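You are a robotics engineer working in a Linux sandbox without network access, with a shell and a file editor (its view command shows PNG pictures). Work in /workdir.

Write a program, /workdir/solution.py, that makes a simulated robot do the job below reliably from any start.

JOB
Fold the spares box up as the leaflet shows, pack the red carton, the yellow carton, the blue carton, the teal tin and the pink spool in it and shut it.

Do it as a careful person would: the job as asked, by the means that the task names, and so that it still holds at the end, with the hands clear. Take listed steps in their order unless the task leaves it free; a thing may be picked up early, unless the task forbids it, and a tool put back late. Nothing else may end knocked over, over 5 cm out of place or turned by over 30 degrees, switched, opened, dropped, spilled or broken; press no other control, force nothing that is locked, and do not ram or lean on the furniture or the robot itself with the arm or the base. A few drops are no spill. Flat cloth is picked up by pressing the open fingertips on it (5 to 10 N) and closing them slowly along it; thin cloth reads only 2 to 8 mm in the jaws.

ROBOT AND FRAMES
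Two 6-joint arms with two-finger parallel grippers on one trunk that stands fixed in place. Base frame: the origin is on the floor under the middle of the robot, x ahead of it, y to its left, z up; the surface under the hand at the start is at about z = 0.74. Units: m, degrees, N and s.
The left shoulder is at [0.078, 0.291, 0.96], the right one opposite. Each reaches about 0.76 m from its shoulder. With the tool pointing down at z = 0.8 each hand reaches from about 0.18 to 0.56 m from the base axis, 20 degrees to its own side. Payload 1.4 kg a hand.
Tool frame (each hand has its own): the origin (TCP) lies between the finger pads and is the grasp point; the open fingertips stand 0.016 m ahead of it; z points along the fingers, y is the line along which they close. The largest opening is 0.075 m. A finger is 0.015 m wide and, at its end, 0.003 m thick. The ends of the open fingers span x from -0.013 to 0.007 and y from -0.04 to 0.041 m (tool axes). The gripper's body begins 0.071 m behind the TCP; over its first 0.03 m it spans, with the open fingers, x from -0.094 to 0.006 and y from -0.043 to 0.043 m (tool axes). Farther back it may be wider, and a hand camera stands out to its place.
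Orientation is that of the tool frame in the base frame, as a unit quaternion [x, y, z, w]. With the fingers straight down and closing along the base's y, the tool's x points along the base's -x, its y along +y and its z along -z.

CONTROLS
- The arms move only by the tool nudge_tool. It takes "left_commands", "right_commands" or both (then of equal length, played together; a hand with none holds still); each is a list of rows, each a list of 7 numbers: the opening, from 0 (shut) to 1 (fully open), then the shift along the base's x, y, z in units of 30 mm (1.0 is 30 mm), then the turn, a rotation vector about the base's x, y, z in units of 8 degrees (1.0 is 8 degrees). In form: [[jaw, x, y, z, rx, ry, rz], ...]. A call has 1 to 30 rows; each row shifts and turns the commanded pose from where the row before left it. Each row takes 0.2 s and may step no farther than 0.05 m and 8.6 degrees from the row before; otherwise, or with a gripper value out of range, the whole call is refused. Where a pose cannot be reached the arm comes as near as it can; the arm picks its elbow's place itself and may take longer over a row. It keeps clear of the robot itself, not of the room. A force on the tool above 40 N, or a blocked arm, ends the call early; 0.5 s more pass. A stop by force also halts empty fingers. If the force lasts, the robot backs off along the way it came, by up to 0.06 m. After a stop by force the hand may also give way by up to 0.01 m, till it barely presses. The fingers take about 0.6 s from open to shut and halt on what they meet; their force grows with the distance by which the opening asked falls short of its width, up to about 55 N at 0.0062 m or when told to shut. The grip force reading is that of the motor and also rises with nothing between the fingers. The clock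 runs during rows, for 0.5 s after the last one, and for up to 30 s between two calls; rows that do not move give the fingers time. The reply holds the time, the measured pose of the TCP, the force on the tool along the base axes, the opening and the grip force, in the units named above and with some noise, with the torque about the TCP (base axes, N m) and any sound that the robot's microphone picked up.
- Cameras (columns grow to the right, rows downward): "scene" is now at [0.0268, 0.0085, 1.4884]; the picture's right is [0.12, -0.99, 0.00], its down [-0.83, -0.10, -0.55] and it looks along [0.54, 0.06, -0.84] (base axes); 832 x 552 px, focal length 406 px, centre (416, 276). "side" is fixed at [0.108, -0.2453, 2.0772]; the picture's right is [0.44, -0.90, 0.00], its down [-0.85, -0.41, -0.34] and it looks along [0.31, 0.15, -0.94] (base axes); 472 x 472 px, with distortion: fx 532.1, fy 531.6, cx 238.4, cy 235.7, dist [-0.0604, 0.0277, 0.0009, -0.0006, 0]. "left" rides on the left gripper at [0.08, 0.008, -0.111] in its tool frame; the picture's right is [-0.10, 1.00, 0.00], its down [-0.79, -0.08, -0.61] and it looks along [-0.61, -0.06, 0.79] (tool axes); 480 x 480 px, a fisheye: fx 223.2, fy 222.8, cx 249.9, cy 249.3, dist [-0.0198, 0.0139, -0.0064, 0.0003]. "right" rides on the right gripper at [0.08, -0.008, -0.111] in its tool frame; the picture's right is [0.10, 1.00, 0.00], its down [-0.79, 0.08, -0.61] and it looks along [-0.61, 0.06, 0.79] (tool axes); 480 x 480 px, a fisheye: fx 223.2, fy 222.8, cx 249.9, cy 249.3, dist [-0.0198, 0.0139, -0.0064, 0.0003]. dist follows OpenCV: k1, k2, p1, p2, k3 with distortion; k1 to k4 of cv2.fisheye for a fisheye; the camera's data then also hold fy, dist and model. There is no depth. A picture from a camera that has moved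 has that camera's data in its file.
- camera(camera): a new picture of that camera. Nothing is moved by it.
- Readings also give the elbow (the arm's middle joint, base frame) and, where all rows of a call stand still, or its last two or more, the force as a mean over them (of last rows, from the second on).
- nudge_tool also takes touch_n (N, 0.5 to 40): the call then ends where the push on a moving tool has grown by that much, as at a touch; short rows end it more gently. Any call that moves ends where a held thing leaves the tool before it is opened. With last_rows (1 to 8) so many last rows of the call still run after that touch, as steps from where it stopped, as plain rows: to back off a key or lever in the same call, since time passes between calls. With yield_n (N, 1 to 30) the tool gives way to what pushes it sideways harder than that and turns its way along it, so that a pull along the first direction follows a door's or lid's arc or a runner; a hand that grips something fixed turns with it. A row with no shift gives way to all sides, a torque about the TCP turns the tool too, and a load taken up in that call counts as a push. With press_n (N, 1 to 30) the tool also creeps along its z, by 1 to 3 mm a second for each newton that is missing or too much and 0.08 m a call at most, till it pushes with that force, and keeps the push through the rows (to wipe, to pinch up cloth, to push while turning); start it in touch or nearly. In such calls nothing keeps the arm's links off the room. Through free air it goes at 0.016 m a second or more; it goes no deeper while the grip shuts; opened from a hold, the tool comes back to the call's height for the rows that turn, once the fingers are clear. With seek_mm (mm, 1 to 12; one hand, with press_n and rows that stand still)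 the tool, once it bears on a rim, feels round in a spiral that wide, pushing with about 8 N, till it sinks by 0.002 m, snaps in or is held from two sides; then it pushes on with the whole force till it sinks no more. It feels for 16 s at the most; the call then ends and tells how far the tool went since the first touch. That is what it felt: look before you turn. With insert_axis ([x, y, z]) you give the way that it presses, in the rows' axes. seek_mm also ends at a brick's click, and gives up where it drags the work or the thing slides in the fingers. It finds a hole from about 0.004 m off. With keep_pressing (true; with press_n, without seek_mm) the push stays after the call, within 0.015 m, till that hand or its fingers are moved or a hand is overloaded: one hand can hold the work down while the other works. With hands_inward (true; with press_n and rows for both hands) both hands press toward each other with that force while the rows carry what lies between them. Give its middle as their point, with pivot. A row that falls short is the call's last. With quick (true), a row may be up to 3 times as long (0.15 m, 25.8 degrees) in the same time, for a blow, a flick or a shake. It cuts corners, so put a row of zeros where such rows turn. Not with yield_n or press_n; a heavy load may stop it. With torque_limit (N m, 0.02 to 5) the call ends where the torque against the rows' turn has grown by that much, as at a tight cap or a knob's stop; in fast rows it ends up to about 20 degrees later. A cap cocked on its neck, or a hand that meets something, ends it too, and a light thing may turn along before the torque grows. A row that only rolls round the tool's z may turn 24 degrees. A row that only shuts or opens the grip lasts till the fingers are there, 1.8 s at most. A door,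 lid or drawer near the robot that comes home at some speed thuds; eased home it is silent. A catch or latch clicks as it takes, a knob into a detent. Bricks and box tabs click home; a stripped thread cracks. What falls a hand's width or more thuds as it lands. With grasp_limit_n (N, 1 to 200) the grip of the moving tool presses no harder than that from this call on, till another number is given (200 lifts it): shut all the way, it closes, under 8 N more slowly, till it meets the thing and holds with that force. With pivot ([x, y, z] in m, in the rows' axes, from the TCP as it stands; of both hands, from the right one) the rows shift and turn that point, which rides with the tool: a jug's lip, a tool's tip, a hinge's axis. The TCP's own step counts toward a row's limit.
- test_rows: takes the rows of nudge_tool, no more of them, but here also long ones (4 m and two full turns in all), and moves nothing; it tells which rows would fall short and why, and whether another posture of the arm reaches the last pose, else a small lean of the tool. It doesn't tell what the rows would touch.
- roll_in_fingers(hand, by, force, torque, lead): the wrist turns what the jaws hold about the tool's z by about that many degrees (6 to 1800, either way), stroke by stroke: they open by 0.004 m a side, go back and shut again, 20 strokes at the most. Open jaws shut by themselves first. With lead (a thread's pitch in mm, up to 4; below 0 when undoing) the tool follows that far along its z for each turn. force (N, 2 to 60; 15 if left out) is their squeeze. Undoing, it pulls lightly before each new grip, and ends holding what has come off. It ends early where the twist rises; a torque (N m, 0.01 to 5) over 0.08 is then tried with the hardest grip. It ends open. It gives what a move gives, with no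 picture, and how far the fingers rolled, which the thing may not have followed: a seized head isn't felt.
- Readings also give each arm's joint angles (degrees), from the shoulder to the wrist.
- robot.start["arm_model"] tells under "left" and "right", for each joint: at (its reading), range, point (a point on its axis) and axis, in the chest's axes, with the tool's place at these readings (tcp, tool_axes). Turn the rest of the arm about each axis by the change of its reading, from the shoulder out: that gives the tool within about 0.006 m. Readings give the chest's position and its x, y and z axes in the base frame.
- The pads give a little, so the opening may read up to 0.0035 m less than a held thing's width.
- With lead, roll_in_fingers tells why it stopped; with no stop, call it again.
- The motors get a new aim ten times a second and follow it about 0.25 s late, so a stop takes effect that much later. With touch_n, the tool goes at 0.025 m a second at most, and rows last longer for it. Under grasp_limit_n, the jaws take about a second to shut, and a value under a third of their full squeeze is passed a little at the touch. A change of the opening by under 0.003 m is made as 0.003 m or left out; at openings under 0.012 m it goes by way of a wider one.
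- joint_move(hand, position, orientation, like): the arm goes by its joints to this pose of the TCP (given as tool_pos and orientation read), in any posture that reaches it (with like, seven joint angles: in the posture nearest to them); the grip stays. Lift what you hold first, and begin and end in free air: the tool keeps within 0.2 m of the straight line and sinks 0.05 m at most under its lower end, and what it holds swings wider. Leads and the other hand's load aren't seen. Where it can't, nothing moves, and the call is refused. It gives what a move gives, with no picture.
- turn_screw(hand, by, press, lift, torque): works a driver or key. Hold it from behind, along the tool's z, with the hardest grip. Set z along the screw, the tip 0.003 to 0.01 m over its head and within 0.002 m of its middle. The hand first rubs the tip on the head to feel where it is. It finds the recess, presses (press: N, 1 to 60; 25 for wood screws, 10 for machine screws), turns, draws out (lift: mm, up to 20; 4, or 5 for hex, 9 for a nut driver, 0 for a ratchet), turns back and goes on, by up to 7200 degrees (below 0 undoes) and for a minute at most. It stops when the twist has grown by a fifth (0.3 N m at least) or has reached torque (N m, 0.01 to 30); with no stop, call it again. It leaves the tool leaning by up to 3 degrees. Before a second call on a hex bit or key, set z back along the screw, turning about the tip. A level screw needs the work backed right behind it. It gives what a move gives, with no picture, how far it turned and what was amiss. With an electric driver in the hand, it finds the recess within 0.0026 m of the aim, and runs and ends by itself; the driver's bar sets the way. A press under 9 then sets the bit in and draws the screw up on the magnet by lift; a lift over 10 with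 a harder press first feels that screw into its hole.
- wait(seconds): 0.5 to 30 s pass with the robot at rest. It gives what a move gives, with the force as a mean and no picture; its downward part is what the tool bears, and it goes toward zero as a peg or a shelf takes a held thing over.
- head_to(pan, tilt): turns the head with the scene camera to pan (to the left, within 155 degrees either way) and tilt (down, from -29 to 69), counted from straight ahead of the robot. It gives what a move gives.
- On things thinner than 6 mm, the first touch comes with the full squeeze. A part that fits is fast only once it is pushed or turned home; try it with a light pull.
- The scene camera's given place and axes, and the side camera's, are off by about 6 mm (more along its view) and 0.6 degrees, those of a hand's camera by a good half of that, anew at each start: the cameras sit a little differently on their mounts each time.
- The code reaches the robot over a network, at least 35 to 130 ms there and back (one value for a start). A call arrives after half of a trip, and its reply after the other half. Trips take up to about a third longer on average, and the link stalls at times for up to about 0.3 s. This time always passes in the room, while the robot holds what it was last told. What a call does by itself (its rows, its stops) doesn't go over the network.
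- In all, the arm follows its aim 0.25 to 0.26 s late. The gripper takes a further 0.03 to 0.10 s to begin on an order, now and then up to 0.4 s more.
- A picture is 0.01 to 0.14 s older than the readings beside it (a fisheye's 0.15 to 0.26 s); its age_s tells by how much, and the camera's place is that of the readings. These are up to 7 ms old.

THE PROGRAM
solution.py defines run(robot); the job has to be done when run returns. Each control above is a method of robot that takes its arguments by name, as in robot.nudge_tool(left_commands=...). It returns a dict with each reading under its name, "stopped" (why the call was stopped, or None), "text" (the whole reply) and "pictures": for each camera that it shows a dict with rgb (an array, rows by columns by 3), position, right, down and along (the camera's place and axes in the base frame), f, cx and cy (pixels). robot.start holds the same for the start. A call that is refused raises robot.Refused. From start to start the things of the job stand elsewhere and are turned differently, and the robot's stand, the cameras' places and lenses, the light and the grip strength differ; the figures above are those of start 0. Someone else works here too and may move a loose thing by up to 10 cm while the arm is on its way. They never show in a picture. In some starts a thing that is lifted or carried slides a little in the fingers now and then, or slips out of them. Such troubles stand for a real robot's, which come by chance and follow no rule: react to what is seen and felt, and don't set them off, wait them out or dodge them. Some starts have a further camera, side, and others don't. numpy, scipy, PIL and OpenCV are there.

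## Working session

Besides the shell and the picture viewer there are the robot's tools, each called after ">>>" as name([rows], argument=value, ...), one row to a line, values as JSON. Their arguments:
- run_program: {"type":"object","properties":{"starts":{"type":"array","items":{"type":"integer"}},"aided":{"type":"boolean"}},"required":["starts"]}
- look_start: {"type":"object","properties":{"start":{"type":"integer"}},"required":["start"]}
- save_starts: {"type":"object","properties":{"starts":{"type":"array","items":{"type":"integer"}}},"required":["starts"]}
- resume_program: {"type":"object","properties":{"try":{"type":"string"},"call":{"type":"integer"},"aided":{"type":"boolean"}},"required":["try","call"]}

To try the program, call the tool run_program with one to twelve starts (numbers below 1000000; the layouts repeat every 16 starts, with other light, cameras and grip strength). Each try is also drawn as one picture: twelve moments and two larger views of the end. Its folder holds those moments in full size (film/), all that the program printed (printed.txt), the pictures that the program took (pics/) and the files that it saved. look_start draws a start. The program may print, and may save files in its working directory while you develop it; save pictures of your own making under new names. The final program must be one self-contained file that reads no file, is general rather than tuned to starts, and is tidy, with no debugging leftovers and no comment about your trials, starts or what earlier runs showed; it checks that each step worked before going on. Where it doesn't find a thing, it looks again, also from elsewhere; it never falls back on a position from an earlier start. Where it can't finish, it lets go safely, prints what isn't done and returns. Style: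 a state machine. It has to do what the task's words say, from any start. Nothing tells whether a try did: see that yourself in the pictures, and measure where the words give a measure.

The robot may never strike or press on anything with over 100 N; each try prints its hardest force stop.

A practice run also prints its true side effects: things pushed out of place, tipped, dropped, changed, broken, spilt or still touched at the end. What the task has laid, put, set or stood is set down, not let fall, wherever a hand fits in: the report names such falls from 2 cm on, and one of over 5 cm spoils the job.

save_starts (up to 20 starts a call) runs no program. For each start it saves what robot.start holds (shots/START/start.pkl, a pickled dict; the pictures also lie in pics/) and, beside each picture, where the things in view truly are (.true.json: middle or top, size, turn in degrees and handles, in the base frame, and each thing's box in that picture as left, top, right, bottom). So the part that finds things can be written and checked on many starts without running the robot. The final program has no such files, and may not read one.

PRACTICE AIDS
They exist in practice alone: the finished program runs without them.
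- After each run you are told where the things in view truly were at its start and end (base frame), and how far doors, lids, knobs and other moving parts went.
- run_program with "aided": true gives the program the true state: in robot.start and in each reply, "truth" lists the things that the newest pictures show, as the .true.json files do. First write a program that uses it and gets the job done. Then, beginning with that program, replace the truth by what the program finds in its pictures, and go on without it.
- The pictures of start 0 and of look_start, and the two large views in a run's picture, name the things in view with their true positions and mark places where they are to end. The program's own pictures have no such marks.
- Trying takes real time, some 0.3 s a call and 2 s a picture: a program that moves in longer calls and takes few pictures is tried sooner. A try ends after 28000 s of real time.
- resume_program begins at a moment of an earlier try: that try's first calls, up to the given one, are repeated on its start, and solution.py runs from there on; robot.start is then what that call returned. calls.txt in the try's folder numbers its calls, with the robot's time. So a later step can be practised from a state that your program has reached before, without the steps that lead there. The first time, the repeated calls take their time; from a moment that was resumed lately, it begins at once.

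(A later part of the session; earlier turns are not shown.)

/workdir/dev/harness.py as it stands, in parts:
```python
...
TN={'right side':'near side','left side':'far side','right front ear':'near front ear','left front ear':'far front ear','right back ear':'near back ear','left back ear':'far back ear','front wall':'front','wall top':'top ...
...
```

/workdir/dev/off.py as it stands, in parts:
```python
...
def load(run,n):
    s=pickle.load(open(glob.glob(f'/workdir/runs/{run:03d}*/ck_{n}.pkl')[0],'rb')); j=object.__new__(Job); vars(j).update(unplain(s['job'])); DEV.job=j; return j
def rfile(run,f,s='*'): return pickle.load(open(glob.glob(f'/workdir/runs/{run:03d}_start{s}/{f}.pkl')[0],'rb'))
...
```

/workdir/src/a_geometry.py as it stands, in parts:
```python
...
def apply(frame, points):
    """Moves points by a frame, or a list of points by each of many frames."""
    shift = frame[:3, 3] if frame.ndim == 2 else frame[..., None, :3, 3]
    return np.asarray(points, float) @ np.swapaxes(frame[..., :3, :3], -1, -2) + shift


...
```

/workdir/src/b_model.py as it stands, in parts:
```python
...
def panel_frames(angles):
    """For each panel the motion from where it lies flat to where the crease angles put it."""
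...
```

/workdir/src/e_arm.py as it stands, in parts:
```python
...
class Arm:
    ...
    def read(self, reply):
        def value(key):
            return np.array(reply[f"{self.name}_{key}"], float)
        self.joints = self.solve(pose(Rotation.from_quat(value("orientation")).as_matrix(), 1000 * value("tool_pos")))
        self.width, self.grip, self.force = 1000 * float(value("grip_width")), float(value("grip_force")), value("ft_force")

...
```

```bash
cd /workdir && cat exp/lib2.py exp/e10.py
```

```text
def soft(v): return np.maximum(v,0)
def family(names):
    out=set(names)
    for n,p in PANELS.items():
        if p.parent in out: out.add(n)
    return out
def card_gap(j,balls,moving=()):
    fr=panel_frames(j.angles); skip=family(moving); gap=np.full(balls.shape[:-1],999.)
    for n,P in PANELS.items():
        if n in skip or apply(fr[n],np.c_[P.corners,np.zeros(len(P.corners))])[:,2].max()<12: continue
        q=apply(inverse(j.box@fr[n]),balls)
        gap=np.minimum(gap,np.linalg.norm(q-np.clip(q,(*P.corners.min(0),0),(*P.corners.max(0),3)),axis=-1)-RADII)
    return gap
def body_gap(b):
    out=np.minimum(np.maximum(b[...,0]-169,np.abs(b[...,1])-436),np.hypot(b[...,0]-60,np.abs(b[...,1])-300)-140)
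    up=b[...,2]-875
    return (np.hypot(soft(out),soft(up))+np.minimum(np.maximum(out,up),0)-RADII).min(1)
def faults(j,paths,moving=()):
    f={}; B={}
    for h,goals in paths.items():
        A=j.arms[h]; goals=[g.moved(j.box) for g in goals]; q,aim=A.postures(goals)
        f[h[0]+'up']=soft(6-room(A.joints_for(goals[0].but(Z*max(0,TABLE_Z+70-goals[0].place[2])).tool[None])))
        w=[g.opening for g in goals]; b=A.balls(q,w,A.errors); B[h]=b,A.balls(aim,w,0*A.errors)
        f[h[0]+'joint']=soft(9-np.minimum(room(q),room(aim)+4))
        f[h[0]+'nod']=1.5*soft(q[:,3]+A.errors[3]+6-NOD_STOP)
        f[h[0]+'deck']=0.5*soft(np.maximum(12-body_gap(b),15-body_gap(B[h][1])))
        f[h[0]+'table']=0.5*soft(TABLE_Z+18-(b[:,:-10,2]-RADII[:-10]).min(1))
        g=card_gap(j,b,moving); f[h[0]+'card']=0.4*soft(np.maximum(14-g[:,:-10].min(1),6-g[:,-10:].min(1)))
    if len(B)==2:
        for k,(l,r) in enumerate(zip(B['left'],B['right'])): f[f'arms{k}']=0.25*soft(32-(np.linalg.norm(l[:,:,None]-r[:,None],axis=-1)-RADII-RADII[:,None]).min((1,2)))
    return f
def choose(make,nominal,scale,options=((),),moving=(),quiet=False,most=150):
    j=DEV.job; nominal,scale=vec(*nominal),vec(*scale); best=None
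    for opt in options:
        def res(x): return np.concatenate([x,x**3/4,*faults(j,make(*opt,*(nominal+scale*x)),moving).values()])
        r=least_squares(res,np.full(len(scale),.1),diff_step=None,max_nfev=25,ftol=1e-2,xtol=1e-3)
        if best is None or r.cost<best[0]: best=(r.cost,opt,nominal+scale*r.x)
    paths=make(*best[1],*best[2])
    if not quiet: log('  plan',make.__name__,'%.1f'%best[0],best[1],I(best[2]),{k:round(float(v.max()),1) for k,v in faults(j,paths,moving).items() if v.max()>.5})
    assert best[0]<most,'no plan'
    return paths
def upright(yaw,lean=(0,0)):
    """jaws' y axis at bearing 90+yaw, camera at bearing 180+yaw; body leans toward lean (degrees along u,v)"""
    return turn(np.cross(Z,(*lean[:2],0)))@stance(yaw)
def jaw(sign,w): return vec(0,sign*w/2,15.5)
def height(j):
    fr=panel_frames(j.angles)
    return max(apply(fr[n],np.c_[P.corners,np.zeros(len(P.corners))])[:,2].max() for n,P in PANELS.items())
def hover(g,top=None):
    g=g.but(force=(0,0,0)); top=top or max(height(DEV.job),25)+22
    return g.but(Z*max(0,top-apply(g.tool,hand_points(g.opening))[:,2].min()))
def leeway(j,h,q,w):
    A,O=j.arms[h],j.arms[other(h)]; b=A.balls(q,np.full(len(q),w),A.errors); o=O.balls(O.joints[None],[O.width],O.errors)
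    return np.min([(np.linalg.norm(b[:,:,None]-o[:,None],axis=-1)-RADII-RADII[:,None]).min((1,2))-30,body_gap(A.balls(q,np.full(len(q),w),0*A.errors))-15,
        card_gap(j,b).min(1)-14,(b[...,2]-RADII).min(1)-TABLE_Z-38,3*(room(q)-3)],axis=0)
def travel(h,g,speed=150,top=None):
    j=DEV.job; A=j.arms[h]; a=here(h)
    up=hover(a,top)
    while up.place[2]>a.place[2] and room(A.posture(up.moved(j.box)))<3: up=up.but(-Z*5)
    if up.place[2]>a.place[2]+3: go('',h,[a.but(force=(0,0,0)),up],90)
    fly(h,hover(g,top),speed)
def fly(h,g,speed=150):
    j=DEV.job; A=j.arms[h]; g=g.moved(j.box); q0,q1=A.aim,A.posture(g); w=max(g.opening,A.width)
    need=min(0,leeway(j,h,np.array([q0,q1]),w).min()-3); rnd=np.random.default_rng(0); best=(-1e9,None,0)
    for k in range(150):
        via=(q0+q1)/2+rnd.normal(0,1,6)*min(k,25)
        gap=leeway(j,h,np.vstack([np.linspace(q0,via,12),np.linspace(via,q1,12)]),w).min()
        if gap>best[0]: best=(gap,via,k)
        if gap>=need: break
    if k or need<-8: log('  route',h,best[2],'%.0f %.0f'%(best[0],need))
    T=A.true_tool(best[1],A.errors)
    j.rig.move({h:[Goal(apply(T,TIP),T[:3,:3],g.opening),g]},speed,free=True)
def seen(h,names=()):
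    j=DEV.job; A=j.arms[h]; p=j.rig.picture(h); cam=inverse(j.box)@A.camera; tip=apply(inverse(j.box),A.at())
    ang={**j.angles,**{n:tang(n) for n in names}}
    f=Fit([p],lambda x:([about(tip,x[:3],x[3:])@cam],ang),[2,2,2,6,6,5])
    T=f.cameras[0]@inverse(A.mount(A.errors)); j.rig.picture('scene')
    log('     seen',f.matched,'%.2f'%f.share,f.x,'tips',*[apply(T,jaw(s,A.width)) for s in (1,-1)],'tilt %.1f'%(90-acos(T[2,1])))
def park(h): travel(h,PARKED[h].moved(inverse(DEV.job.box)))
def settle(h,g,n=2,tol=1.0,axes=(1,1,1),tag=''):
    j=DEV.job; A=j.arms[h]
    for k in range(n):
        e=(g.place-apply(inverse(j.box),A.at(g.anchor)))*axes
        if np.linalg.norm(e)<tol: break
        go(tag,h,here(h).but(e),rest=1)
def hold(h,g):
    travel(h,g); go('',h,[g.but(Z*8,force=(0,0,0))],80); go('hold',h,[g.but(-Z*1.5,force=(0,0,0)),g],30)
def look2(h,loose={},shift=12,quiet=False):
    j=DEV.job; A=j.arms[h]; names=list(loose)
    if not quiet: j.rig.picture('scene')
    p=j.rig.picture(h); A.joints=A.solve(p.pose@inverse(A.nominal_mount)); cam=A.camera; tip=A.at()
    for n in loose: j.angles[n]=tang(n)
    def placed(x): return j.box@about((0,0,0),Z*x[0],(x[1],x[2],0))
    def drift(x): return about(tip,(x[3],x[4],0),Z*x[5])
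    def model(x): return [inverse(placed(x))@drift(x)@cam],{**j.angles,**{n:j.angles[n]+d for n,d in zip(names,x[6:])}}
    f=Fit([p],model,[shift/4,shift,shift,.25,.25,1]+list(loose.values()))
    ang=f.angles
    if names: f=Fit([p],model,[shift/4,shift,shift,.25,.25,1]+[.1]*len(names))
    j.box=placed(f.x)
    if not quiet or f.share<.6: log('  look',len(DEV.out)-1,f.matched,'%.2f'%f.share,I(f.x[:6]),' '.join('%s %.0f(%.0f)'%(AB[n],ang[n],tang(n)) for n in names))
def dragto(h,at,x,y,yaw=None,N=14):
    j=DEV.job; new=pose(j.box[:3,:3] if yaw is None else turn(Z*yaw),(x,y,TABLE_Z)); M=inverse(j.box)@new
    def dragging(yaw,lu,lv):
        g=Goal(at,upright(yaw,lu*vec(cos(yaw),sin(yaw))),70,force=-Z*N); return {h:[g,g.moved(M)]}
    a,b=choose(dragging,(0,0,0),(60,15,15))[h]
    hold(h,a); go('drag',h,b.but(force=b.force+0.4*N*unit(b.place-a.place)),60,rest=2); j.box=new; rise(h,80); look2(h)
def pinch(h,name,L,target=0,along=0,a0=16,N=22,names=None,tilt=23):
    j=DEV.job; P=PANELS[name]; A=j.arms[h]; out=P.outward; c=P.hinge+np.abs(P.axis)*along+Z*1.5; names=names or [name]; rest=max(0,j.angles[name])
    def G(sign,lean,al,phi,a,w,N=N,side=0,less=0):
        R=upright(wrap(bearing(-sign*out)-90),lean*P.axis)
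        return Goal(c+al*P.axis-out*(a+2.7)+Z*6*abs(sin(lean)),turn(P.axis*phi)@R,w-less,jaw(sign,w+5.4),-Z*N-out*side)
    got=[]; span=L*cos(rest)+1.5*sin(rest); a=min(a0 if rest<2 else 44,68-span); w=a+max(span,2); p0=-atan(3,w)-0.7 if rest<12 else 0
    def pinching(*p): got[:]=p; return {h:[G(*p,p0,a,75),G(*p,tilt,a,35)]}
    choose(pinching,(0,0),(12,10),((1,),(-1,)),[name],quiet=True)
    def H(*p,**k): return G(*got,*p,**k)
    w0=min(75,w+12); g=H(p0,a+(w0-w)/2-1,w0,N=0); travel(h,g)
    z=Z*(9+L*sin(rest)); go('',h,g.but(z),70,rest=2); look2(h,{n:4 for n in names},5,True); go('',h,g.but(z),rest=1)
    settle(h,g.but(z)); d=here(h).place-g.place-z; d[2]=0
    go('',h,[g.but(d-Z*1.5),H(p0,a,w,N=0).but(d-Z*1.5),H(p0,a,w)],30)
    if rest<31:
        go('',h,H(p0,a,w,side=2,less=8),rest=6,grasp_limit_n=12)
        for k,phi in enumerate([p for p in (4,10,16,23,31,40) if p<=tilt]):
            w=A.width; go(f'p{phi}'*(k%2),h,H(phi,a,w-1,side=3,less=7),grasp_limit_n=13+k/10)
            if A.grip<2.5: log('   lost at',phi); break
    else:
        s=L*sin(rest)-2; path=[]
        for th in list(range(int(rest)+10,int(target)-4,10))+[target]:
            ph=np.arange(0,tilt+.1); phi=ph[np.abs(L*sin(np.minimum(th-ph,90))-a*sin(ph)-s).argmin()] if th<110 else tilt
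            phi=min(tilt,(th-rest)*tilt/max(40,110-rest),atan((L-8)*sin(th),a+(L-8)*cos(th)))
            w=a*cos(phi)+L*cos(th-phi)+1.5*sin(th-phi)-1.5*sin(phi) if th<90+phi else (a*sin(th)+1.5+1.5*cos(th))/sin(th-phi)
            path.append(H(phi,a,w,side=3,less=1))
        go('mid',h,path[:len(path)//2],grasp_limit_n=200); go('top',h,path[len(path)//2:],rest=2)
    go('',h,H(phi*0.6,a,75),50,rest=1,grasp_limit_n=200)
    go('',h,[H(phi*0.4,a,75,N=0),H(0,a,75,N=0).but(Z*75)],70,rest=1)
    look2(h,{n:8 for n in names})
def fold(h,name,L,want,along=0):
    j=DEV.job
    for k in range(7):
        if j.angles[name]>want-4: break
        pinch(h,name,L,want/0.62+13,along)
def other(h): return HANDS[h=='left']
def level(h,g,tag=''):
    """lowers the hand from above g till it touches; returns how far above g it then reads"""
    j=DEV.job; A=j.arms[h]
    for depth in (3,7,11):
        go('',h,g.but(-Z*depth,force=(0,0,0)),30,rest=1); z=apply(inverse(j.box),A.at(g.anchor))[2]-g.place[2]
        if z+depth>2.8: break
    log('   level %.1f'%z,depth,I(A.force)); return z
def sweep(h,name,L,target,along0,hold0,T=240,holdscale=(25,25),H=9):
    j=DEV.job; P=PANELS[name]; A=j.arms[h]; e=P.outward; rest=j.angles[name]; w=45; got=[]; r=0.72*L
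    def G(sign,along,lam,lean,th,f=1):
        R=turn(-P.axis*lam)@upright(wrap(bearing(sign*e)-90),lean*P.axis); c=P.hinge+np.abs(P.axis)*along
        d=e*cos(th)+Z*sin(th); n=np.cross(P.axis,d); t=e*sin(lam)+Z*cos(lam)
        if th<90-lam:
            edge=c+L*d-1.5*n; z=min(r,L*(sin(th)-sin(rest))+max(1,L*sin(rest)-10))
            place=edge-t*(edge[2]-z)/t[2]
        else: place=c+r*d-1.5*n
        k=np.interp(th,(55,90),(0,1)); F=(1-k)*(-e*H*np.interp(rest,(25,60),(1,.6))+Z*np.interp(th,(rest,rest+10,45),(0,4,1)))+k*np.interp(th,(135,145,165),(T/r,14,26))*n
        return Goal(place,R,w,jaw(sign,w),f*F)
    def sweeping(sign,along,lam,lean,hu,hv,hy,hl):
        got[:]=sign,along,lam,lean
        return {h:[G(*got,t) for t in (rest,90,target)]+[hover(G(*got,90),70),hover(G(*got,rest).but(e*9))],other(h):[Goal(vec(hu,hv,3)+np.abs(P.axis)*(along-along0),upright(hy,-hl*vec(cos(hy),sin(hy))),60,force=-Z*24+4*e)]}
    Hd=choose(sweeping,(along0,12,0,*hold0,-50,15),(25,6,15,*holdscale,40,20),((1,),(-1,)),[name])[other(h)][0]
    S=G(*got,rest,0).but(e*9); park(h); hold(other(h),Hd); travel(h,S)
    go('',h,S.but(Z*15),60,rest=2); look2(h,{name:4},5,True); go('',h,[S.but(Z*15),S.but(Z*15),S.but(Z*6)],40)
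    dz=Z*(level(h,S.but(-Z*S.place[2])) if S.place[2]<5 else 0)
    def K(t,f=1): return G(*got,t,f).but(dz*np.interp(t,(60,120),(1,.5)))
    go('in',h,[S.but(dz),K(rest,0),K(rest)],40,rest=1)
    ths=list(np.arange(rest+8,target-4,9))+[target]
    go('mid',h,[K(t) for t in ths if t<max(60,rest+18)]); go('140',h,[K(t) for t in ths if 140>t>=max(60,rest+18)]+[K(140)]); go('150',h,K(150)); go('158',h,K(158)); go('top',h,K(target),rest=2)
    back=0.62*(target-15.5)-15
    go('',h,[K(t,f) for t,f in zip(np.linspace(target,back,6),(.8,.6,.4,.2,0,0))],60)
    rise(h,75); look2(h,{n:8 for n in family([name])}); park(h); park(other(h))
    assert j.angles[name]>back, 'sweep failed'
SEE=False

def holder(u,v,yaw,lean,N=16): return Goal((u,v,3),upright(yaw,-lean*vec(cos(yaw),sin(yaw))),60,force=-Z*N)
def ear(h,name,target,hold0):
    for k in range(3):
        if DEV.job.angles[name]>83: return
        stroke(h,name,target,hold0)
    assert DEV.job.angles[name]>80
def stroke(h,name,target,hold0):
    j=DEV.job; P=PANELS[name]; A=j.arms[h]; rest=j.angles[name]; su=np.sign(P.corners[0,0]); e=P.outward; got=[]; side=j.angles[P.parent]
    def G(flip,pitch,th,w=0):
        F=panel_frames({P.parent:np.interp(th,(rest,rest+40),(side,89)),name:th})[name]
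        R=turn(Z*pitch)@np.array([np.cross(flip*Z,-su*X),flip*Z,-su*X]).T
        r,depth=(45,17) if R[:,0]@e>0 else (34,24)
        return Goal(vec(su*(149.5-depth),P.hinge[1],1.5)+e*r,R,w).moved(F)
    def earing(flip,end,pitch,*H):
        got[:]=flip,pitch; gs=[G(*got,t,20) for t in np.linspace(rest,end,5)]
        return {h:gs+[gs[0].but(Z*36),gs[2].but(Z*36)],other(h):[holder(*H)]}
    for end in (target,70,40):
        try: H=choose(earing,(0,*hold0),(12,25,12,40,20),((1,end),(-1,end)),[P.parent],most=12)[other(h)][0]; break
        except AssertionError: pass
    S=G(*got,rest,36); U=S.but(-S.axes[:,2]*38); hold(other(h),H); travel(h,U,top=U.place[2]-4); go('',h,U,rest=1); look2(h,{name:4},5,True); go('',h,[U,S],70)
    go('grip',h,G(*got,rest),rest=3,grasp_limit_n=40)
    go('top',h,[G(*got,t) for t in np.linspace(rest,end,12)],90,rest=2)
    back=0.62*(end-21)
    go('',h,[G(*got,t) for t in np.linspace(end,back,6)]+[G(*got,back,24)],90,rest=2,grasp_limit_n=200)
    S=G(*got,back,24); go('',h,S.but(-S.axes[:,2]*38),rest=1); look2(h,{name:8}); park(h); park(other(h))
def lift(h,name,L,target,hold0,T=240,H=9,lam0=20,names=(),hscale=(25,25,40,20)):
    """long lever"""
    j=DEV.job; P=PANELS[name]; A=j.arms[h]; e=P.outward; rest=max(0,j.angles[name]); w=30; got=[]
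    def G(sign,along,lam,lean,th,f=1):
        lam=lam-(np.interp(th,(0,20,50,80),(0,12,12,0)) if rest<1 else 0); R=turn(-P.axis*lam)@upright(wrap(bearing(sign*e)-90),lean*P.axis); c=P.hinge+np.abs(P.axis)*along
        d=e*cos(th)+Z*sin(th); n=np.cross(P.axis,d); t=e*sin(lam)+Z*cos(lam)
        s=np.interp(th,(50,80),(min(10,L*sin(rest)),14))
        place=c+L*d-1.5*n-s*(t if th<90-lam else d)
        F=-e*np.interp(th,(15,45,80),(H,3,0))+np.interp(th,(rest,rest+15),(0,T/L))*n
        return Goal(place,R,w,jaw(sign,w),f*F)
    def lifting(sign,along,lam,lean,*Hd):
        got[:]=sign,along,lam,lean
        return {h:[G(*got,t) for t in (rest,50,target)]+[hover(G(*got,rest).but(e*9))],other(h):[holder(*Hd,24).but(force=-Z*24+4*e)]}
    Hd=choose(lifting,(0,lam0,0,*hold0),(12,6,8,*hscale),((1,),(-1,)),[name])[other(h)][0]
    S=G(*got,rest,0).but(e*9); park(h); hold(other(h),Hd); travel(h,S)
    go('',h,S.but(Z*15),60,rest=2); look2(h,{name:4},5,True); go('',h,[S.but(Z*15),S.but(Z*15),S.but(Z*6)],40)
    dz=Z*(level(h,S.but(-Z*S.place[2])) if S.place[2]<5 else 0)
    def K(t,f=1): return G(*got,t,f).but(dz)
    dn=-Z*5*(rest<1); go('in',h,[S.but(dz,force=dn),K(rest,0).but(force=dn),K(rest).but(force=K(rest).force+dn-2*e)],40,rest=1)
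    go('a',h,[K(t) for t in (8,14)],25); go('b',h,[K(t) for t in (22,30,38,46)]); go('top',h,[K(t) for t in np.linspace(54,target,6)],rest=2)
    back=0.62*(target-15.5)-15
    go('',h,[K(t,f) for t,f in zip(np.linspace(target,back,6),(.8,.6,.4,.2,0,0))],60)
    rise(h,110); look2(h,{n:8 for n in [name,*names]}); park(h); park(other(h))
    return j.angles[name]>back
def roll(h,hold0,r=28):
    j=DEV.job; A=j.arms[h]; rest=j.angles['front']; i0=j.angles['inner']; got=[]
    def G(sign,along,lam,lean,fw,psi):
        top=min(90,.6*(psi-i0)); F=panel_frames({'front':fw,'top':top,'inner':psi-top})['inner']; n=F[:3,2]
        R=turn(-X*lam)@upright(90-90*sign,-lean*X)
        p=apply(F,(along,147.5+r,0))
        if fw+psi<90: p=apply(F,(along,194,0))-Z*(46.5-r)
        w=44 if psi<90 else min(44,93-p[1]+np.interp(psi,(90,120),(3,-1)))
        f=n*np.interp(psi-i0,(0,10,25),(0,4,280/r))
        if psi>90: f[1]=-3
        elif psi>i0: f[1]=min(f[1],-3)
        return Goal(p,R,w,jaw(-sign,w+np.interp(psi,(80,100),(5.4,0))),f)
    def rolling(sign,along,lam,lean,*Hd):
        got[:]=sign,along,lam,lean
        return {h:[G(*got,*a) for a in ((rest,i0),(91,i0+25),(91,90),(91,180))]+[G(*got,rest,i0).but((0,12,45))],other(h):[holder(*Hd,24).but(force=-Z*24+4*Y)]}
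    Hd=choose(rolling,(0,0,0,*hold0),(12,4,15,25,25,40,20),((1,),(-1,)),['front'])[other(h)][0]
    S=G(*got,rest,i0).but(Y*12,force=(0,0,0)); park(h); hold(other(h),Hd); travel(h,S); look2(h,{'front':4},5,True)
    go('up',h,[S,G(*got,rest,i0)]+[G(*got,t,i0+10) for t in np.linspace(rest+20,88,4)],50)
    go('p70',h,[G(*got,90,p) for p in (40,55,70)],35); g=G(*got,90,100); go('p100',h,[G(*got,90,85),g],35)
    def D(z,w,N): return Goal((g.place[0],93-w,z),g.axes,w,jaw(-got[0],w),(0,-3,-N))
    go('d14',h,[D(30,37,6),D(14,34,6)],35,rest=1); go('w12',h,[D(12,22,4),D(11,12,3)],25,rest=1)
    go('squeeze',h,D(10,10,2).but(opening=0,force=-2*Z),rest=5); j.rig.picture('scene'); log('    ',truth())
    go('open',h,D(10,10,0).but(opening=30,force=(0,0,0)),rest=2,grasp_limit_n=200)
    rise(h,110); look2(h,{n:8 for n in ('front','top','inner','near side','far side')}); park(h); park(other(h)); j.rig.picture('scene'); j.rig.picture('left'); log(truth())
def p1(j): pass
def s1(j):
    j.arms['right'].errors=vec(1,.5,.1,3.6,3.3,-.8,0,.1,.1,.4,.8,5.4,.4,-.7,.5,24,5.8,2.5)
    sweep('right','far side',49.5,166,-20,(-50,5))
def s2(j): sweep('right','near side',49.5,166,10,(50,35))
def e1(j): dragto('right',(0,-30,3),395,-225); park('right'); ear('right','far back ear',163,(0,120,-45,15)); ear('right','near back ear',163,(0,120,-45,15))
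def e2(j): ear('right','far front ear',163,(-50,170,-45,15)); ear('right','near front ear',163,(50,170,-45,15))
def f0(j): pinch('right','inner',46.5,names=['top','inner'],tilt=40,a0=5); log(truth())
def f1(j):
    j.angles['front']=(j.angles['top']*53+j.angles['inner']*46)/102
    assert lift('left','front',102.5,95,(0,-30,45,20),names=['top','inner'],lam0=18,H=6)
def f2(j): roll('left',(0,-50,45,20))
def main(j): stages(p1,s1,s2,e1,e2,f0,f1,f2)
```

```bash
cd /workdir && ./lg 046; cat dev/off.py dev/mont.py; ls runs/046_start11 runs/046_start11/film
```

```text
== 046_start11
  plan rolling 6.7 (1,) [-6 4 19 -1 -69 90 44] {'rcard': 2.5}
270 hold R[ -4.2 -70.9   2.4] F[0 -2 24] w60.2 g0 BEf=86 FEf=85 Sf=87 BEn=86 FEn=84 Sn=88 box[388 -220 0] -1
273 up L[-5.7 75.7 85.4] F[-4 7 1] w43.8 g0 FW=90 IW=22 BEf=86 FEf=90 Sf=87 BEn=86 FEn=90 WT=6 box[388 -219 0] 0
274 p70 L[-6.2 55.7 57.8] F[1 1 6] w44.0 g0 FW=90 IW=35 BEf=86 FEf=91 Sf=88 BEn=86 FEn=92 WT=54 box[388 -219 0] 0
275 p100 L[-8.9 54.9 34.9] F[2 -2 3] w37.0 g0 FW=90 IW=34 BEf=86 FEf=90 BEn=86 FEn=92 Sn=89 WT=90 box[388 -219 0] 0
   ! 276 ['stopped in row 7 (left hand): the held thing left the tool; the commanded pose is now the measured one']
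277 d14 L[-8.8 58.1 17.1] F[-3 9 9] w33.4 g3 FW=90 IW=47 BEf=86 FEf=90 BEn=86 FEn=90 Sn=90 WT=98 box[389 -218 0] 0
278 w12 L[-8.1 75.3 13.3] F[-5 9 4] w16.9 g34 FW=89 IW=89 BEf=86 FEf=90 BEn=86 FEn=90 Sn=90 WT=79 box[389 -220 0] 0
279 squeeze L[-7.5 80.8 13.1] F[1 -3 4] w10.3 g48 FW=90 IW=108 BEf=86 FEf=90 BEn=86 FEn=90 Sn=90 WT=70 box[389 -220 0] 0
     FW=90 IW=108 BEf=86 FEf=90 BEn=86 FEn=90 Sn=90 WT=70 box[389 -220 0] 0
281 open L[-6.6 80.6 10.3] F[-1 1 0] w30.0 g0 FW=90 IW=108 BEf=86 FEf=90 BEn=86 FEn=90 Sn=90 WT=70 box[389 -220 0] 0
  look 3 56 0.70 [0 3 0 0 0 -1] FW 87(90) WT 67(70) IW 106(108) Sn 93(90) Sf 98(90)
BEf=86 BEn=86 Sn=90 box[398 -218 0] 1
CHECKPOINT 289 f2 t=720
# offline: load solution.py's definitions and a checkpoint
import os,glob,pickle,time
os.makedirs('/tmp/off',exist_ok=True); os.chdir('/tmp/off')
exec(compile(open('/workdir/solution.py').read(),'solution.py','exec'))
def log(*a): print(*a)
def load(run,n):
    s=pickle.load(open(glob.glob(f'/workdir/runs/{run:03d}*/ck_{n}.pkl')[0],'rb')); j=object.__new__(Job); vars(j).update(unplain(s['job'])); DEV.job=j; return j
def rfile(run,f,s='*'): return pickle.load(open(glob.glob(f'/workdir/runs/{run:03d}_start{s}/{f}.pkl')[0],'rb'))
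def scatter(x,y,ylim,W=260,H=170):
    im=np.full((H,W,3),255,np.uint8); lo,hi=min(x.min(),0),max(x.max(),0)
    fx=lambda v:int(8+(W-16)*(v-lo)/(hi-lo+1e-9)); fy=lambda v:int(H/2-v/ylim*H/2)
    cv2.rectangle(im,(0,0),(W-1,H-1),(0,0,0)); cv2.line(im,(fx(0),0),(fx(0),H),(180,180,180))
    for v in (-1,0,1): cv2.line(im,(0,fy(v)),(W,fy(v)),(200,200,200))
    for a,b in zip(x,y): cv2.circle(im,(fx(a),fy(b)),2,(200,0,0),-1)
    cv2.putText(im,'%.0f..%.0f'%(lo,hi),(3,12),0,.4,(0,0,0)); return im
def grid(ims,n): cv2.imwrite('/tmp/a.png',np.vstack([np.hstack(ims[i:i+n]) for i in range(0,len(ims),n)]))
def overlay(p,cam,angles,S=1.6,crop=None,color=(0,255,0)):
    """cam: pose in box frame"""
    im=cv2.resize(p.rgb,None,fx=S,fy=S,interpolation=cv2.INTER_CUBIC); im=(255*(im/255.)**0.8).astype(np.uint8)
    fr=panel_frames(angles); v=inverse(cam)
    for n,P in PANELS.items():
        face=3 if apply(inverse(fr[n]),cam[:3,3])[2]>1.5 else 0
        for a,b in zip(P.corners,np.roll(P.corners,-1,0)):
            pts=np.linspace(a,b,int(np.linalg.norm(a-b)/8)+2); pts=apply(fr[n],np.c_[pts,np.full(len(pts),face)])
            pts=pts[~hidden(fr,cam[:3,3],pts)]
            for q in ((p.pixels(apply(v,pts))+.5)*S-.5): cv2.circle(im,tuple((q*16).astype(int).tolist()),12,color,-1,cv2.LINE_AA,4)
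    if p.fisheye: return np.ascontiguousarray(im[::-1,::-1,::-1][int(110*S):])
    c=(p.pixels(apply(v,vec(0,-60,40)))*S).astype(int); im=np.pad(im,((900,900),(900,900),(0,0)))
    return np.ascontiguousarray(im[c[1]+900-296:c[1]+900+296,c[0]+900-384:c[0]+900+384,::-1])
def tangles(o): return {TN[n[11:]]:t['now'] for n,t in o['T'].items() if 'now' in t}
# usage: mont.py [rNNN] [sSIZE] [indices into the run's shots]
import sys,glob,numpy as np,cv2
sys.path.insert(0,'/workdir/dev')
from cam import *
a=sys.argv[1:]
run=sorted(glob.glob('/workdir/runs/*'))[-1]
if a and a[0].startswith('r'): run=glob.glob('/workdir/runs/%03d*'%int(a.pop(0)[1:]))[0]
S=400
if a and a[0].startswith('s'): S=int(a.pop(0)[1:])
out=pickle.load(open(run+'/out.pkl','rb'))
ims=[];ctr=[0.44,-0.16,0.76]
for i in (map(int,a) if a else range(len(out))):
    r=out[i]; (f,c),=r['pictures'].items(); im=c['rgb']
    for t in r.get('truth',[]):
        if t['name']=='spares box': ctr=np.array(t['centre'])+[0,0,.04]
    if f in('scene','side'):
        p=proj(c,ctr); h=0.25*c['f']/np.linalg.norm(np.array(ctr)-c['position']); k=2*h/S
        im=cv2.warpAffine(im,np.array([[k,0,p[0]-h],[0,k,p[1]-h]]),(S,S),flags=cv2.INTER_CUBIC|cv2.WARP_INVERSE_MAP)
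    else: im=cv2.resize(np.ascontiguousarray(im[::-1,::-1][80:,30:430]),(S,S),interpolation=cv2.INTER_CUBIC)
    im=(255*(im/255.)**0.8).astype(np.uint8)
    cv2.putText(im,f'{i} {f}',(3,14),0,0.5,(0,255,255),1); ims.append(im)
n=min(len(ims),1600//S)
while len(ims)%n: ims.append(ims[0]*0)
Image.fromarray(np.vstack([np.hstack(ims[i:i+n]) for i in range(0,len(ims),n)])).save('/tmp/a.png')
runs/046_start11:
calls.pkl
calls.txt
ck_289.pkl
film
film.png
log.txt
out.pkl
pics
printed.txt
solution.py
trace.pkl

runs/046_start11/film:
00_662s.png
01_662s.png
02_698s.png
03_698s.png
04_703s.png
05_703s.png
06_707s.png
07_707s.png
08_720s.png
09_720s.png
10_720s.png
11_720s.png
```

View /workdir/runs/046_start11/film/11_720s.png

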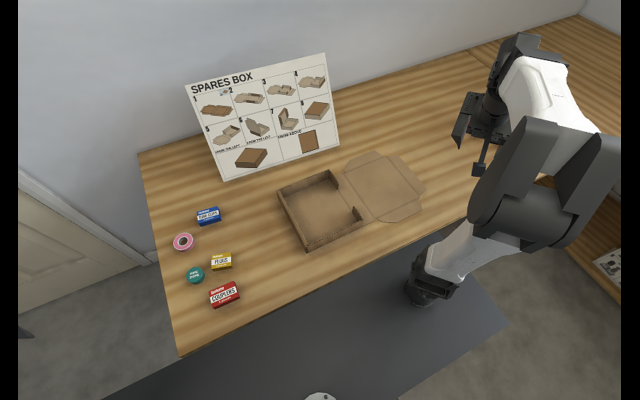

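```bash
cd /workdir && cat src/d_fit.py; cat runs/046_start11/printed.txt; python3 -c "
import json;print(json.dumps(json.load(open(__import__('glob').glob('shots/11/pics/*scene*.true.json')[0])))[:2500])"
```

```text
# ---------------------------------------------------------------- fitting the blank's lines to a picture

class Strokes:
    """The creases and cut edges of the flat blank, in short pieces."""

    def __init__(self):
        rows = []
        for index, panel in enumerate(PANELS.values()):
            for a, b, kind in zip(panel.corners, np.roll(panel.corners, -1, axis=0), panel.kinds):
                if kind != "-":
                    rows += self.pieces(index, a, b, kind, panel.corners.mean(0))
        for s in (-1, 1):
            rows += self.pieces(0, vec(s * 37, 85), vec(s * 75, 85), "o", vec(0, 0))
        self.panel, self.kind, self.middle, self.half, self.out = map(np.array, zip(*rows))

    @staticmethod
    def pieces(index, a, b, kind, inside):
        along = unit(b - a)
        a, b = a + 3 * along, b - 3 * along
        count = max(1, round(np.linalg.norm(b - a) / 19))
        out = vec(along[1], -along[0])
        out *= np.sign(out @ (a - inside))
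        return [(index, kind, vec(*(a + (b - a) * (i + 0.5) / count), CARD / 2), vec(*(b - a) / count / 2, 0), vec(*out, 0))
                for i in range(count)]


STROKES = Strokes()


def place_strokes(angles, face):
    """Middles, half lengths, outward directions and normals of the strokes on the given face of the card."""
    frames = panel_frames(angles)
    each = np.array([frames[name] for name in NAMES])[STROKES.panel]
    middle, half, out = (np.einsum("nij,nj->ni", each[:, :3, :3], v) for v in (STROKES.middle, STROKES.half, STROKES.out))
    normal = each[:, :3, 2]
    return middle + each[:, :3, 3] + normal * np.reshape(face, (-1, 1)) * CARD / 2, half, out, normal


class Evidence:
    """For each visible stroke, how much the picture looks like it at each offset across it."""
    STEP = 0.5

    def __init__(self, picture, camera, angles, reach):
        self.picture = picture
        eye, view = camera[:3, 3], inverse(camera)
        middle, half, out, normal = place_strokes(angles, 0)
        facing = (unit(eye - middle) * normal).sum(1)
        self.face = np.sign(facing)
        middle = middle + normal * self.face[:, None] * CARD / 2

        def show(points):
            return picture.pixels(apply(view, points))
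        centre = show(middle)
        along = show(middle + half) - show(middle - half)
        across = unit(along[:, ::-1] * [1, -1])
        scale = ((show(middle + out) - centre) * across).sum(1)
        across *= np.sign(scale)[:, None]
        rim = ((show(middle - normal * self.face[:, None] * CARD) - centre) * across).sum(1)
        kind = STROKES.kind.copy()
        slits = np.flatnonzero(kind == "s")
        gaps = np.linalg.norm(middle[slits, None] - middle[None, slits], axis=-1)
        paired = ((gaps < 12) & (out[slits] @ out[slits].T < -0.98)).any(1)
        kind[slits[~paired]] = "e"
        keep = picture.shows(centre) & (np.linalg.norm(along, axis=1) > 2.5) & ~hidden(panel_frames(angles), eye, middle)
        keep &= (np.abs(facing) > 0.15) | (kind == "e")
        self.index = np.flatnonzero(keep)
        self.centre, self.across, self.kind = centre[keep], across[keep], kind[keep]
        self.offsets = np.arange(-reach - 5, reach + 5.1, self.STEP)
        self.scores = np.zeros((len(self.index), len(self.offsets)))
        self.clear = np.zeros(self.scores.shape, bool)
        if len(self.index):
            line = show(middle[keep, None] + half[keep, None] * np.linspace(-0.9, 0.9, 10)[:, None])
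            grid = line[:, :, None] + self.across[:, None, None] * self.offsets[:, None]
            self.rate(picture.sample(grid), picture.shows(grid), np.abs(scale[keep]), rim[keep])

    def rate(self, tones, shown, scale, rim):
        warm = tones[..., 1] + tones[..., 2]
        usual = np.percentile(warm[:, :, len(self.offsets) // 2], 65)
        brown = shown & (np.abs(warm - usual) < 0.3)
        self.clear = ndimage.minimum_filter1d(brown.mean(1), 9, axis=1) > 0.85
        for i, profile in enumerate(tones.mean(1)):
            def slope(channel, sigma, order):
                width = sigma / self.STEP
                values = profile[:, channel] - profile[:, channel].mean()
                return ndimage.gaussian_filter1d(values, width, order=order, mode="nearest") * width ** order
            if self.kind[i] == "c":
                score = np.maximum(slope(0, max(1.1, 1.6 * scale[i]), 2), 0) / 0.022
            elif self.kind[i] == "e":
                step = np.hypot(slope(0, 1.1, 1) / 0.04, slope(1, 1.5, 1) / 0.025)
                dark = np.maximum(slope(0, max(1.0, rim[i] / 2), 2), 0) / 0.04
                dark = np.interp(self.offsets + rim[i] / 2, self.offsets, dark)
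                score = step if rim[i] < 0.4 else np.maximum(dark, 0.3 * np.minimum(step, 2))
            else:
                score = np.abs(slope(0, max(1.0, (1.8 if self.kind[i] == "o" else 0.9) * scale[i]), 2)) / 0.05
                score = np.interp(self.offsets + (0.8 * scale[i] if self.kind[i] == "s" else 0), self.offsets, score)
            peak = ndimage.maximum_filter1d(score, 13) + 1e-6
            self.scores[i] = (score / peak) ** 2 * peak ** 2 / (0.5 + peak ** 2) * self.clear[i]

    def shifts(self, camera, angles):
        """How far across themselves the strokes move in the picture with another pose."""
        middle = place_strokes(angles, self.face)[0][self.index]
        return ((self.picture.pixels(apply(inverse(camera), middle)) - self.centre) * self.across).sum(1)


class Fit:
    """Finds the parameters at which the blank's lines best lie on those of some pictures.

    model(x) gives the cameras' poses in the box frame and the crease angles; spread is how far
    each parameter is expected to lie from zero.
    """

    def __init__(self, pictures, model, spread):
        self.pictures, self.model, self.spread = pictures, model, np.asarray(spread, float)
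        self.x = np.zeros(len(spread))
        self.random = np.random.default_rng(0)
        self.matched, self.share, self.error = 0, 0.0, self.spread
        self.seen = dict.fromkeys(NAMES, (0, 0))
        for reach, breadth in ((45, 1.0), (20, 0.35), (6, 0), (4, 0)):
            if not self.linearise(reach):
                break
            if breadth:
                self.search(breadth)
            else:
                self.polish()
        self.cameras, self.angles = model(self.x)

    def linearise(self, reach):
        cameras, angles = self.model(self.x)
        self.evidence = [Evidence(p, c, angles, reach) for p, c in zip(self.pictures, cameras)]
        self.scores = np.vstack([e.scores for e in self.evidence])
        self.offsets = self.evidence[0].offsets
        columns = []
        for step in np.diag(self.spread * 0.01):
            cameras, angles = self.model(self.x + step)
            columns.append(np.concatenate([e.shifts(c, angles) for e, c in zip(self.evidence, cameras)]) / 0.01)
        self.slopes = np.array(columns).T
        return len(self.scores) >= 6

    def search(self, breadth):
        """Cross-entropy search, with the scores blurred as far as the candidates still scatter."""
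        now = self.x / self.spread
        mean, cover = np.zeros(len(now)), np.eye(len(now)) * breadth ** 2
        rows = np.arange(len(self.scores))
        widths = vec(0.7, 1.5, 3, 6)
        blurred = np.array([ndimage.gaussian_filter1d(ndimage.maximum_filter1d(
            self.scores, 1 + 2 * int(w), axis=1), w / Evidence.STEP * 0.6, axis=1) for w in widths])
        for _ in range(14):
            tries = self.random.multivariate_normal(mean, cover, 1500, method="cholesky")
            shifts = tries @ self.slopes.T
            level = np.abs(np.log(shifts.std(0)[:, None] * 0.35 / widths + 1e-9)).argmin(1)
            columns = np.clip((shifts - self.offsets[0]) / Evidence.STEP + 0.5, 0, len(self.offsets) - 1).astype(int)
            merit = blurred[level, rows][rows, columns].sum(1) - 0.25 * ((tries + now) ** 2).sum(1)
            best = tries[np.argsort(-merit)[:60]]
            mean = best.mean(0)
            cover = 0.75 * np.atleast_2d(np.cov(best.T)) + 0.25 * cover
        self.x = (now + mean) * self.spread

    def polish(self):
        """Robust least squares on the nearest peaks."""
        now, step = self.x / self.spread, np.zeros(len(self.x))
        for width in (2.0, 1.5, 1.0, 1.0):
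            shifts = self.slopes @ step
            top = (self.scores * np.exp(-0.5 * ((self.offsets - shifts[:, None]) / (2 * width)) ** 2)).argmax(1)
            near = self.scores ** 2 * (np.abs(self.offsets - self.offsets[top, None]) < 1.6) + 1e-12
            peaks = near @ self.offsets / near.sum(1)
            strength = np.sqrt(near.max(1))
            weight = strength / (1 + ((peaks - shifts) / width) ** 2) ** 2
            normal = (self.slopes.T * weight) @ self.slopes / 0.7 ** 2 + np.eye(len(now))
            step = np.linalg.solve(normal, self.slopes.T @ (weight * peaks) / 0.7 ** 2 - now)
        self.x = (now + step) * self.spread
        self.error = np.sqrt(np.diag(np.linalg.inv(normal))) * self.spread
        self.misses = peaks - self.slopes @ step
        self.hits = (np.abs(self.misses) < 1.5) & (strength > 0.3)
        clear = np.concatenate([e.clear[:, len(self.offsets) // 2] for e in self.evidence]) | self.hits
        panel = np.concatenate([STROKES.panel[e.index] for e in self.evidence])
        self.matched, self.share = int(self.hits.sum()), self.hits.sum() / max(1, clear.sum())
        self.seen = {name: (int(self.hits[panel == i].sum()), int(clear[panel == i].sum())) for i, name in enumerate(NAMES)}


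def top_view(picture, camera, height, origin, size, pitch):
    """The picture's tones on a level plane, rows along x and columns along y, and where they are known."""
    x, y = np.mgrid[:size[0], :size[1]] * pitch + np.reshape(origin, (2, 1, 1))
    points = apply(inverse(camera), np.dstack([x, y, np.full(x.shape, height)]))
    pixels = picture.pixels(points)
    return picture.sample(pixels), picture.shows(pixels) & (picture.fisheye | (points[..., 2] > 1))


def find_blank(picture):
    """A rough pose of the flat blank, from the pattern of its creases in the scene camera's picture."""
    origin, pitch, size = vec(-100, -900), 2.0, (540, 900)
    tones, known = top_view(picture, picture.pose, TABLE_Z + CARD, origin, size, pitch)
    warm = cv2.GaussianBlur(tones[..., 1] + tones[..., 2], (0, 0), 1.5)
    even = ndimage.minimum_filter(known, 9) & (ndimage.morphological_gradient(warm, 7) < 0.15)
    xx, xy, yy = (ndimage.gaussian_filter(tones[..., 0], 1.1, order=order, truncate=6) for order in ((2, 0), (1, 1), (0, 2)))
    middles, halves = (v[STROKES.kind == "c", :2] for v in (STROKES.middle, STROKES.half))
    best = (-np.inf, None)
    for yaw in np.arange(-60, 60, 1.0):
        plane = turn(Z * yaw)[:2, :2]
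        total = 0
        for k in (0, 1):
            along, (a, b) = plane[:, k], plane[:, 1 - k]
            stroke = np.zeros((21, 21), np.uint8)
            cv2.line(stroke, *(tuple(np.int32(160 + 150 * s * along[::-1])) for s in (-1, 1)), 255, 1, cv2.LINE_AA, 4)
            ridge = np.clip(a * a * xx + 2 * a * b * xy + b * b * yy, -0.02, 0.02) * even
            ridge = np.maximum(cv2.filter2D(ridge.astype(np.float32), -1, stroke / stroke.sum()), 0) ** 2
            ridge = cv2.GaussianBlur(ridge, (0, 0), 1.0) - cv2.GaussianBlur(ridge, (0, 0), 4.0)
            ridge = np.pad(ridge, 180)
            for i, j in np.int32(180.5 + middles[np.abs(halves[:, k]) > 1] @ plane.T / pitch):
                total = total + ridge[i:i + size[0], j:j + size[1]]
        if total.max() > best[0]:
            cell = np.unravel_index(total.argmax(), size)
            best = (total.max(), pose(turn(Z * yaw), (*(origin + pitch * np.array(cell)), TABLE_Z)))
    return best[1]


{"time_s": 0.0, "things": [{"name": "spares box", "centre": [0.439, -0.161, 0.741], "size": [0.203, 0.183, 0.003], "yaw": -179.0, "tilt": 0, "foot_top_z": [0.74, 0.743], "box": [468, 227, 557, 316]}, {"name": "red carton", "centre": [0.283, 0.11, 0.751], "size": [0.066, 0.044, 0.022], "yaw": -91.0, "tilt": 0, "foot_top_z": [0.74, 0.762], "box": [359, 308, 396, 336]}, {"name": "spares box inside", "top": [0.439, -0.163, 0.743], "size": [0.176, 0.146], "yaw": -179.0}, {"name": "yellow carton", "centre": [0.372, 0.09, 0.751], "size": [0.052, 0.04, 0.022], "yaw": -105.0, "tilt": 0, "foot_top_z": [0.74, 0.762], "box": [378, 270, 408, 298]}, {"name": "blue carton", "centre": [0.527, 0.086, 0.751], "size": [0.062, 0.042, 0.022], "yaw": -97.0, "tilt": 0, "foot_top_z": [0.74, 0.762], "box": [388, 211, 419, 236]}, {"name":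 "teal tin", "centre": [0.365, 0.164, 0.751], "size": [0.042, 0.042, 0.022], "yaw": -97.0, "tilt": 0, "foot_top_z": [0.74, 0.762], "box": [347, 272, 368, 294]}, {"name": "pink spool", "centre": [0.477, 0.172, 0.748], "size": [0.054, 0.054, 0.016], "yaw": -100.0, "tilt": 0, "foot_top_z": [0.74, 0.756], "box": [351, 227, 375, 251]}, {"name": "spares box right side", "centre": [0.313, -0.163, 0.741], "moves": "turns", "axis": [-0.02, 1.0, 0.0], "pivot": [0.338, -0.163, 0.741], "now": 0.0, "shut_open": [90.0, 0.0], "box": [469, 308, 558, 338]}, {"name": "spares box right back ear", "centre": [0.316, -0.279, 0.741], "handles": [[0.32, -0.3, 0.741]], "moves": "turns", "axis": [-1.0, -0.02, 0.0], "pivot": [0.314, -0.251, 0.741], "now": 0.0, "shut_open": [90.0, 0.0], "box": [556, 317, 585, 339]}, {"name": "spares box right front ear", "centre": [0.311, -0.046, 0.741], "handles": [[0.315, -0.023, 0.741]], "moves": "turns", "axis": [1.0, 0.02, 0.0], "pivot": [0.311, -0.075, 0.741], "now": -0.0, "shut_open": [90.0, 0.0], "box": [440, 307, 470, 330]}, {"name": "spares box back wall", "centre": [0.442, -0.277, 0.741], "moves": "turns", "axis": [-1.0, -0.02, 0.0], "pivot": [0.441, -0.252, 0.741], "now": -0.0, "shut_open": [90.0, 0.0], "box": [550, 233, 581, 317]}, {"name": "spares box front wall", "centre": [0.437, -0.045, 0.741], "moves": "turns", "axis": [1.0, 0.02, 0.0], "pivot": [0.438, -0.069, 0.741], "now": -0.0, "shut_open": [90.0, 0.0], "box": [444, 225, 470, 309]}, {"name": "spares box wall top", "centre": [0.437, -0.017, 0.741], "moves": "turns", "axis": [1.0, 0.02, 0.0], "pivot": [0.437, -0.02, 0.741], "now": -0.0, "shut_open": [90.0, 0.0], "box": [44
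```

```bash
cd /workdir && cat > dev/t16.py <<'E'
exec(open('/workdir/dev/off.py').read())
for run in (44,46):
    for n,c,kw,r in rfile(run,'calls'):
        T={t['name']:t for t in r.get('truth',[])}
        if 'spares box inner wall' in T and T['spares box inner wall']['now']>40 and 'spares box wall top' in T and 'spares box front wall' in T:
            a={TN[k[11:]]:t['now'] for k,t in T.items() if 'now' in t}
            F=panel_frames(a)['inner']
            print(run,n,a['front'],a['top'],a['inner'],a.get('near front ear'),a.get('far front ear'),'tab',apply(F,(0,197,1.5)),'hinge',apply(F,(0,147.5,1.5)),r['left_grip_width'],r['left_grip_force'],r.get('sound'))
print(T.keys()); 
for k in ('spares box inner wall','spares box wall top'):
    print([o['T'][k] for o in rfile(46,'out')][-1])
E
python3 dev/t16.py; python3 dev/mont.py s800 3
```

```text
44 276 90.5 96.7 41.1 91.7 90.0 tab [ 0.  51.2 12.7] hinge [ 0.  84.1 49.6] 0.0362 1.5 None
44 277 90.1 96.6 52.6 90.4 89.7 tab [ 0.  59.2  7.1] hinge [ 0.  84.5 49.7] 0.0338 2.2 None
44 278 88.7 90.5 71.2 89.5 89.5 tab [ 0. 69.  4.] hinge [ 0.  85.6 50.6] 0.0236 17.8 None
44 279 89.2 72.6 99.9 89.6 89.6 tab [ 0.  78.4  3.7] hinge [ 0.  85.5 52.7] 0.0148 21.7 None
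44 280 89.7 69.9 107.2 89.6 89.6 tab [ 0.  82.4  3.5] hinge [ 0.  85.2 52.9] 0.0115 31.0 None
44 282 89.7 69.8 107.7 89.6 89.6 tab [ 0.  82.8  3.5] hinge [ 0.  85.2 53. ] 0.0304 0.1 None
44 283 89.7 69.8 107.6 89.6 89.6 tab [ 0.  82.7  3.5] hinge [ 0.  85.2 53. ] 0.0304 0.1 None
44 286 89.7 69.8 107.4 None None tab [ 0.  82.5  3.5] hinge [ 0.  85.2 53. ] 0.075 0.0 None
46 276 90.5 97.5 45.4 90.0 90.0 tab [ 0.  54.6  9.8] hinge [ 0.  84.1 49.5] 0.0331 3.0 None
46 277 90.5 97.9 47.4 90.0 90.0 tab [ 0.  56.3  8.5] hinge [ 0.  84.1 49.5] 0.0334 3.3 None
46 278 88.8 78.9 89.2 89.5 89.5 tab [ 0.  74.5  3.8] hinge [ 0.  85.7 52. ] 0.0169 33.7 None
46 279 89.7 69.9 108.2 89.6 89.6 tab [ 0.  83.3  3.5] hinge [ 0.  85.2 52.9] 0.0103 47.5 None
46 281 89.8 69.7 108.5 89.6 89.6 tab [ 0.  83.4  3.5] hinge [ 0.  85.1 53. ] 0.03 0.1 None
46 282 89.8 69.7 108.4 89.6 89.6 tab [ 0.  83.3  3.5] hinge [ 0.  85.1 53. ] 0.03 0.0 None
46 285 89.8 69.7 108.2 None None tab [ 0.  83.1  3.5] hinge [ 0.  85.1 53. ] 0.075 0.1 None
46 286 89.7 69.8 107.8 None 89.6 tab [ 0.  82.9  3.5] hinge [ 0.  85.2 53. ] 0.075 0.1 None
dict_keys(['spares box', 'red carton', 'spares box inside', 'yellow carton', 'blue carton', 'teal tin', 'pink spool', 'spares box right lid wing', 'spares box lid flap', 'spares box lid', 'spares box right back ear', 'spares box back wall', 'spares box left lid wing', 'spares box left back ear', 'spares box right side'])
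{'name': 'spares box inner wall', 'centre': [0.397, -0.134, 0.769], 'handles': [[0.397, -0.135, 0.753]], 'moves': 'turns', 'axis': [1.0, 0.02, 0.0], 'pivot': [0.397, -0.133, 0.793], 'now': 107.8, 'shut_open': [90.0, 0.0]}
{'name': 'spares box wall top', 'centre': [0.397, -0.13, 0.792], 'moves': 'turns', 'axis': [1.0, 0.02, 0.0], 'pivot': [0.397, -0.126, 0.791], 'now': 69.8, 'shut_open': [90.0, 0.0]}
```

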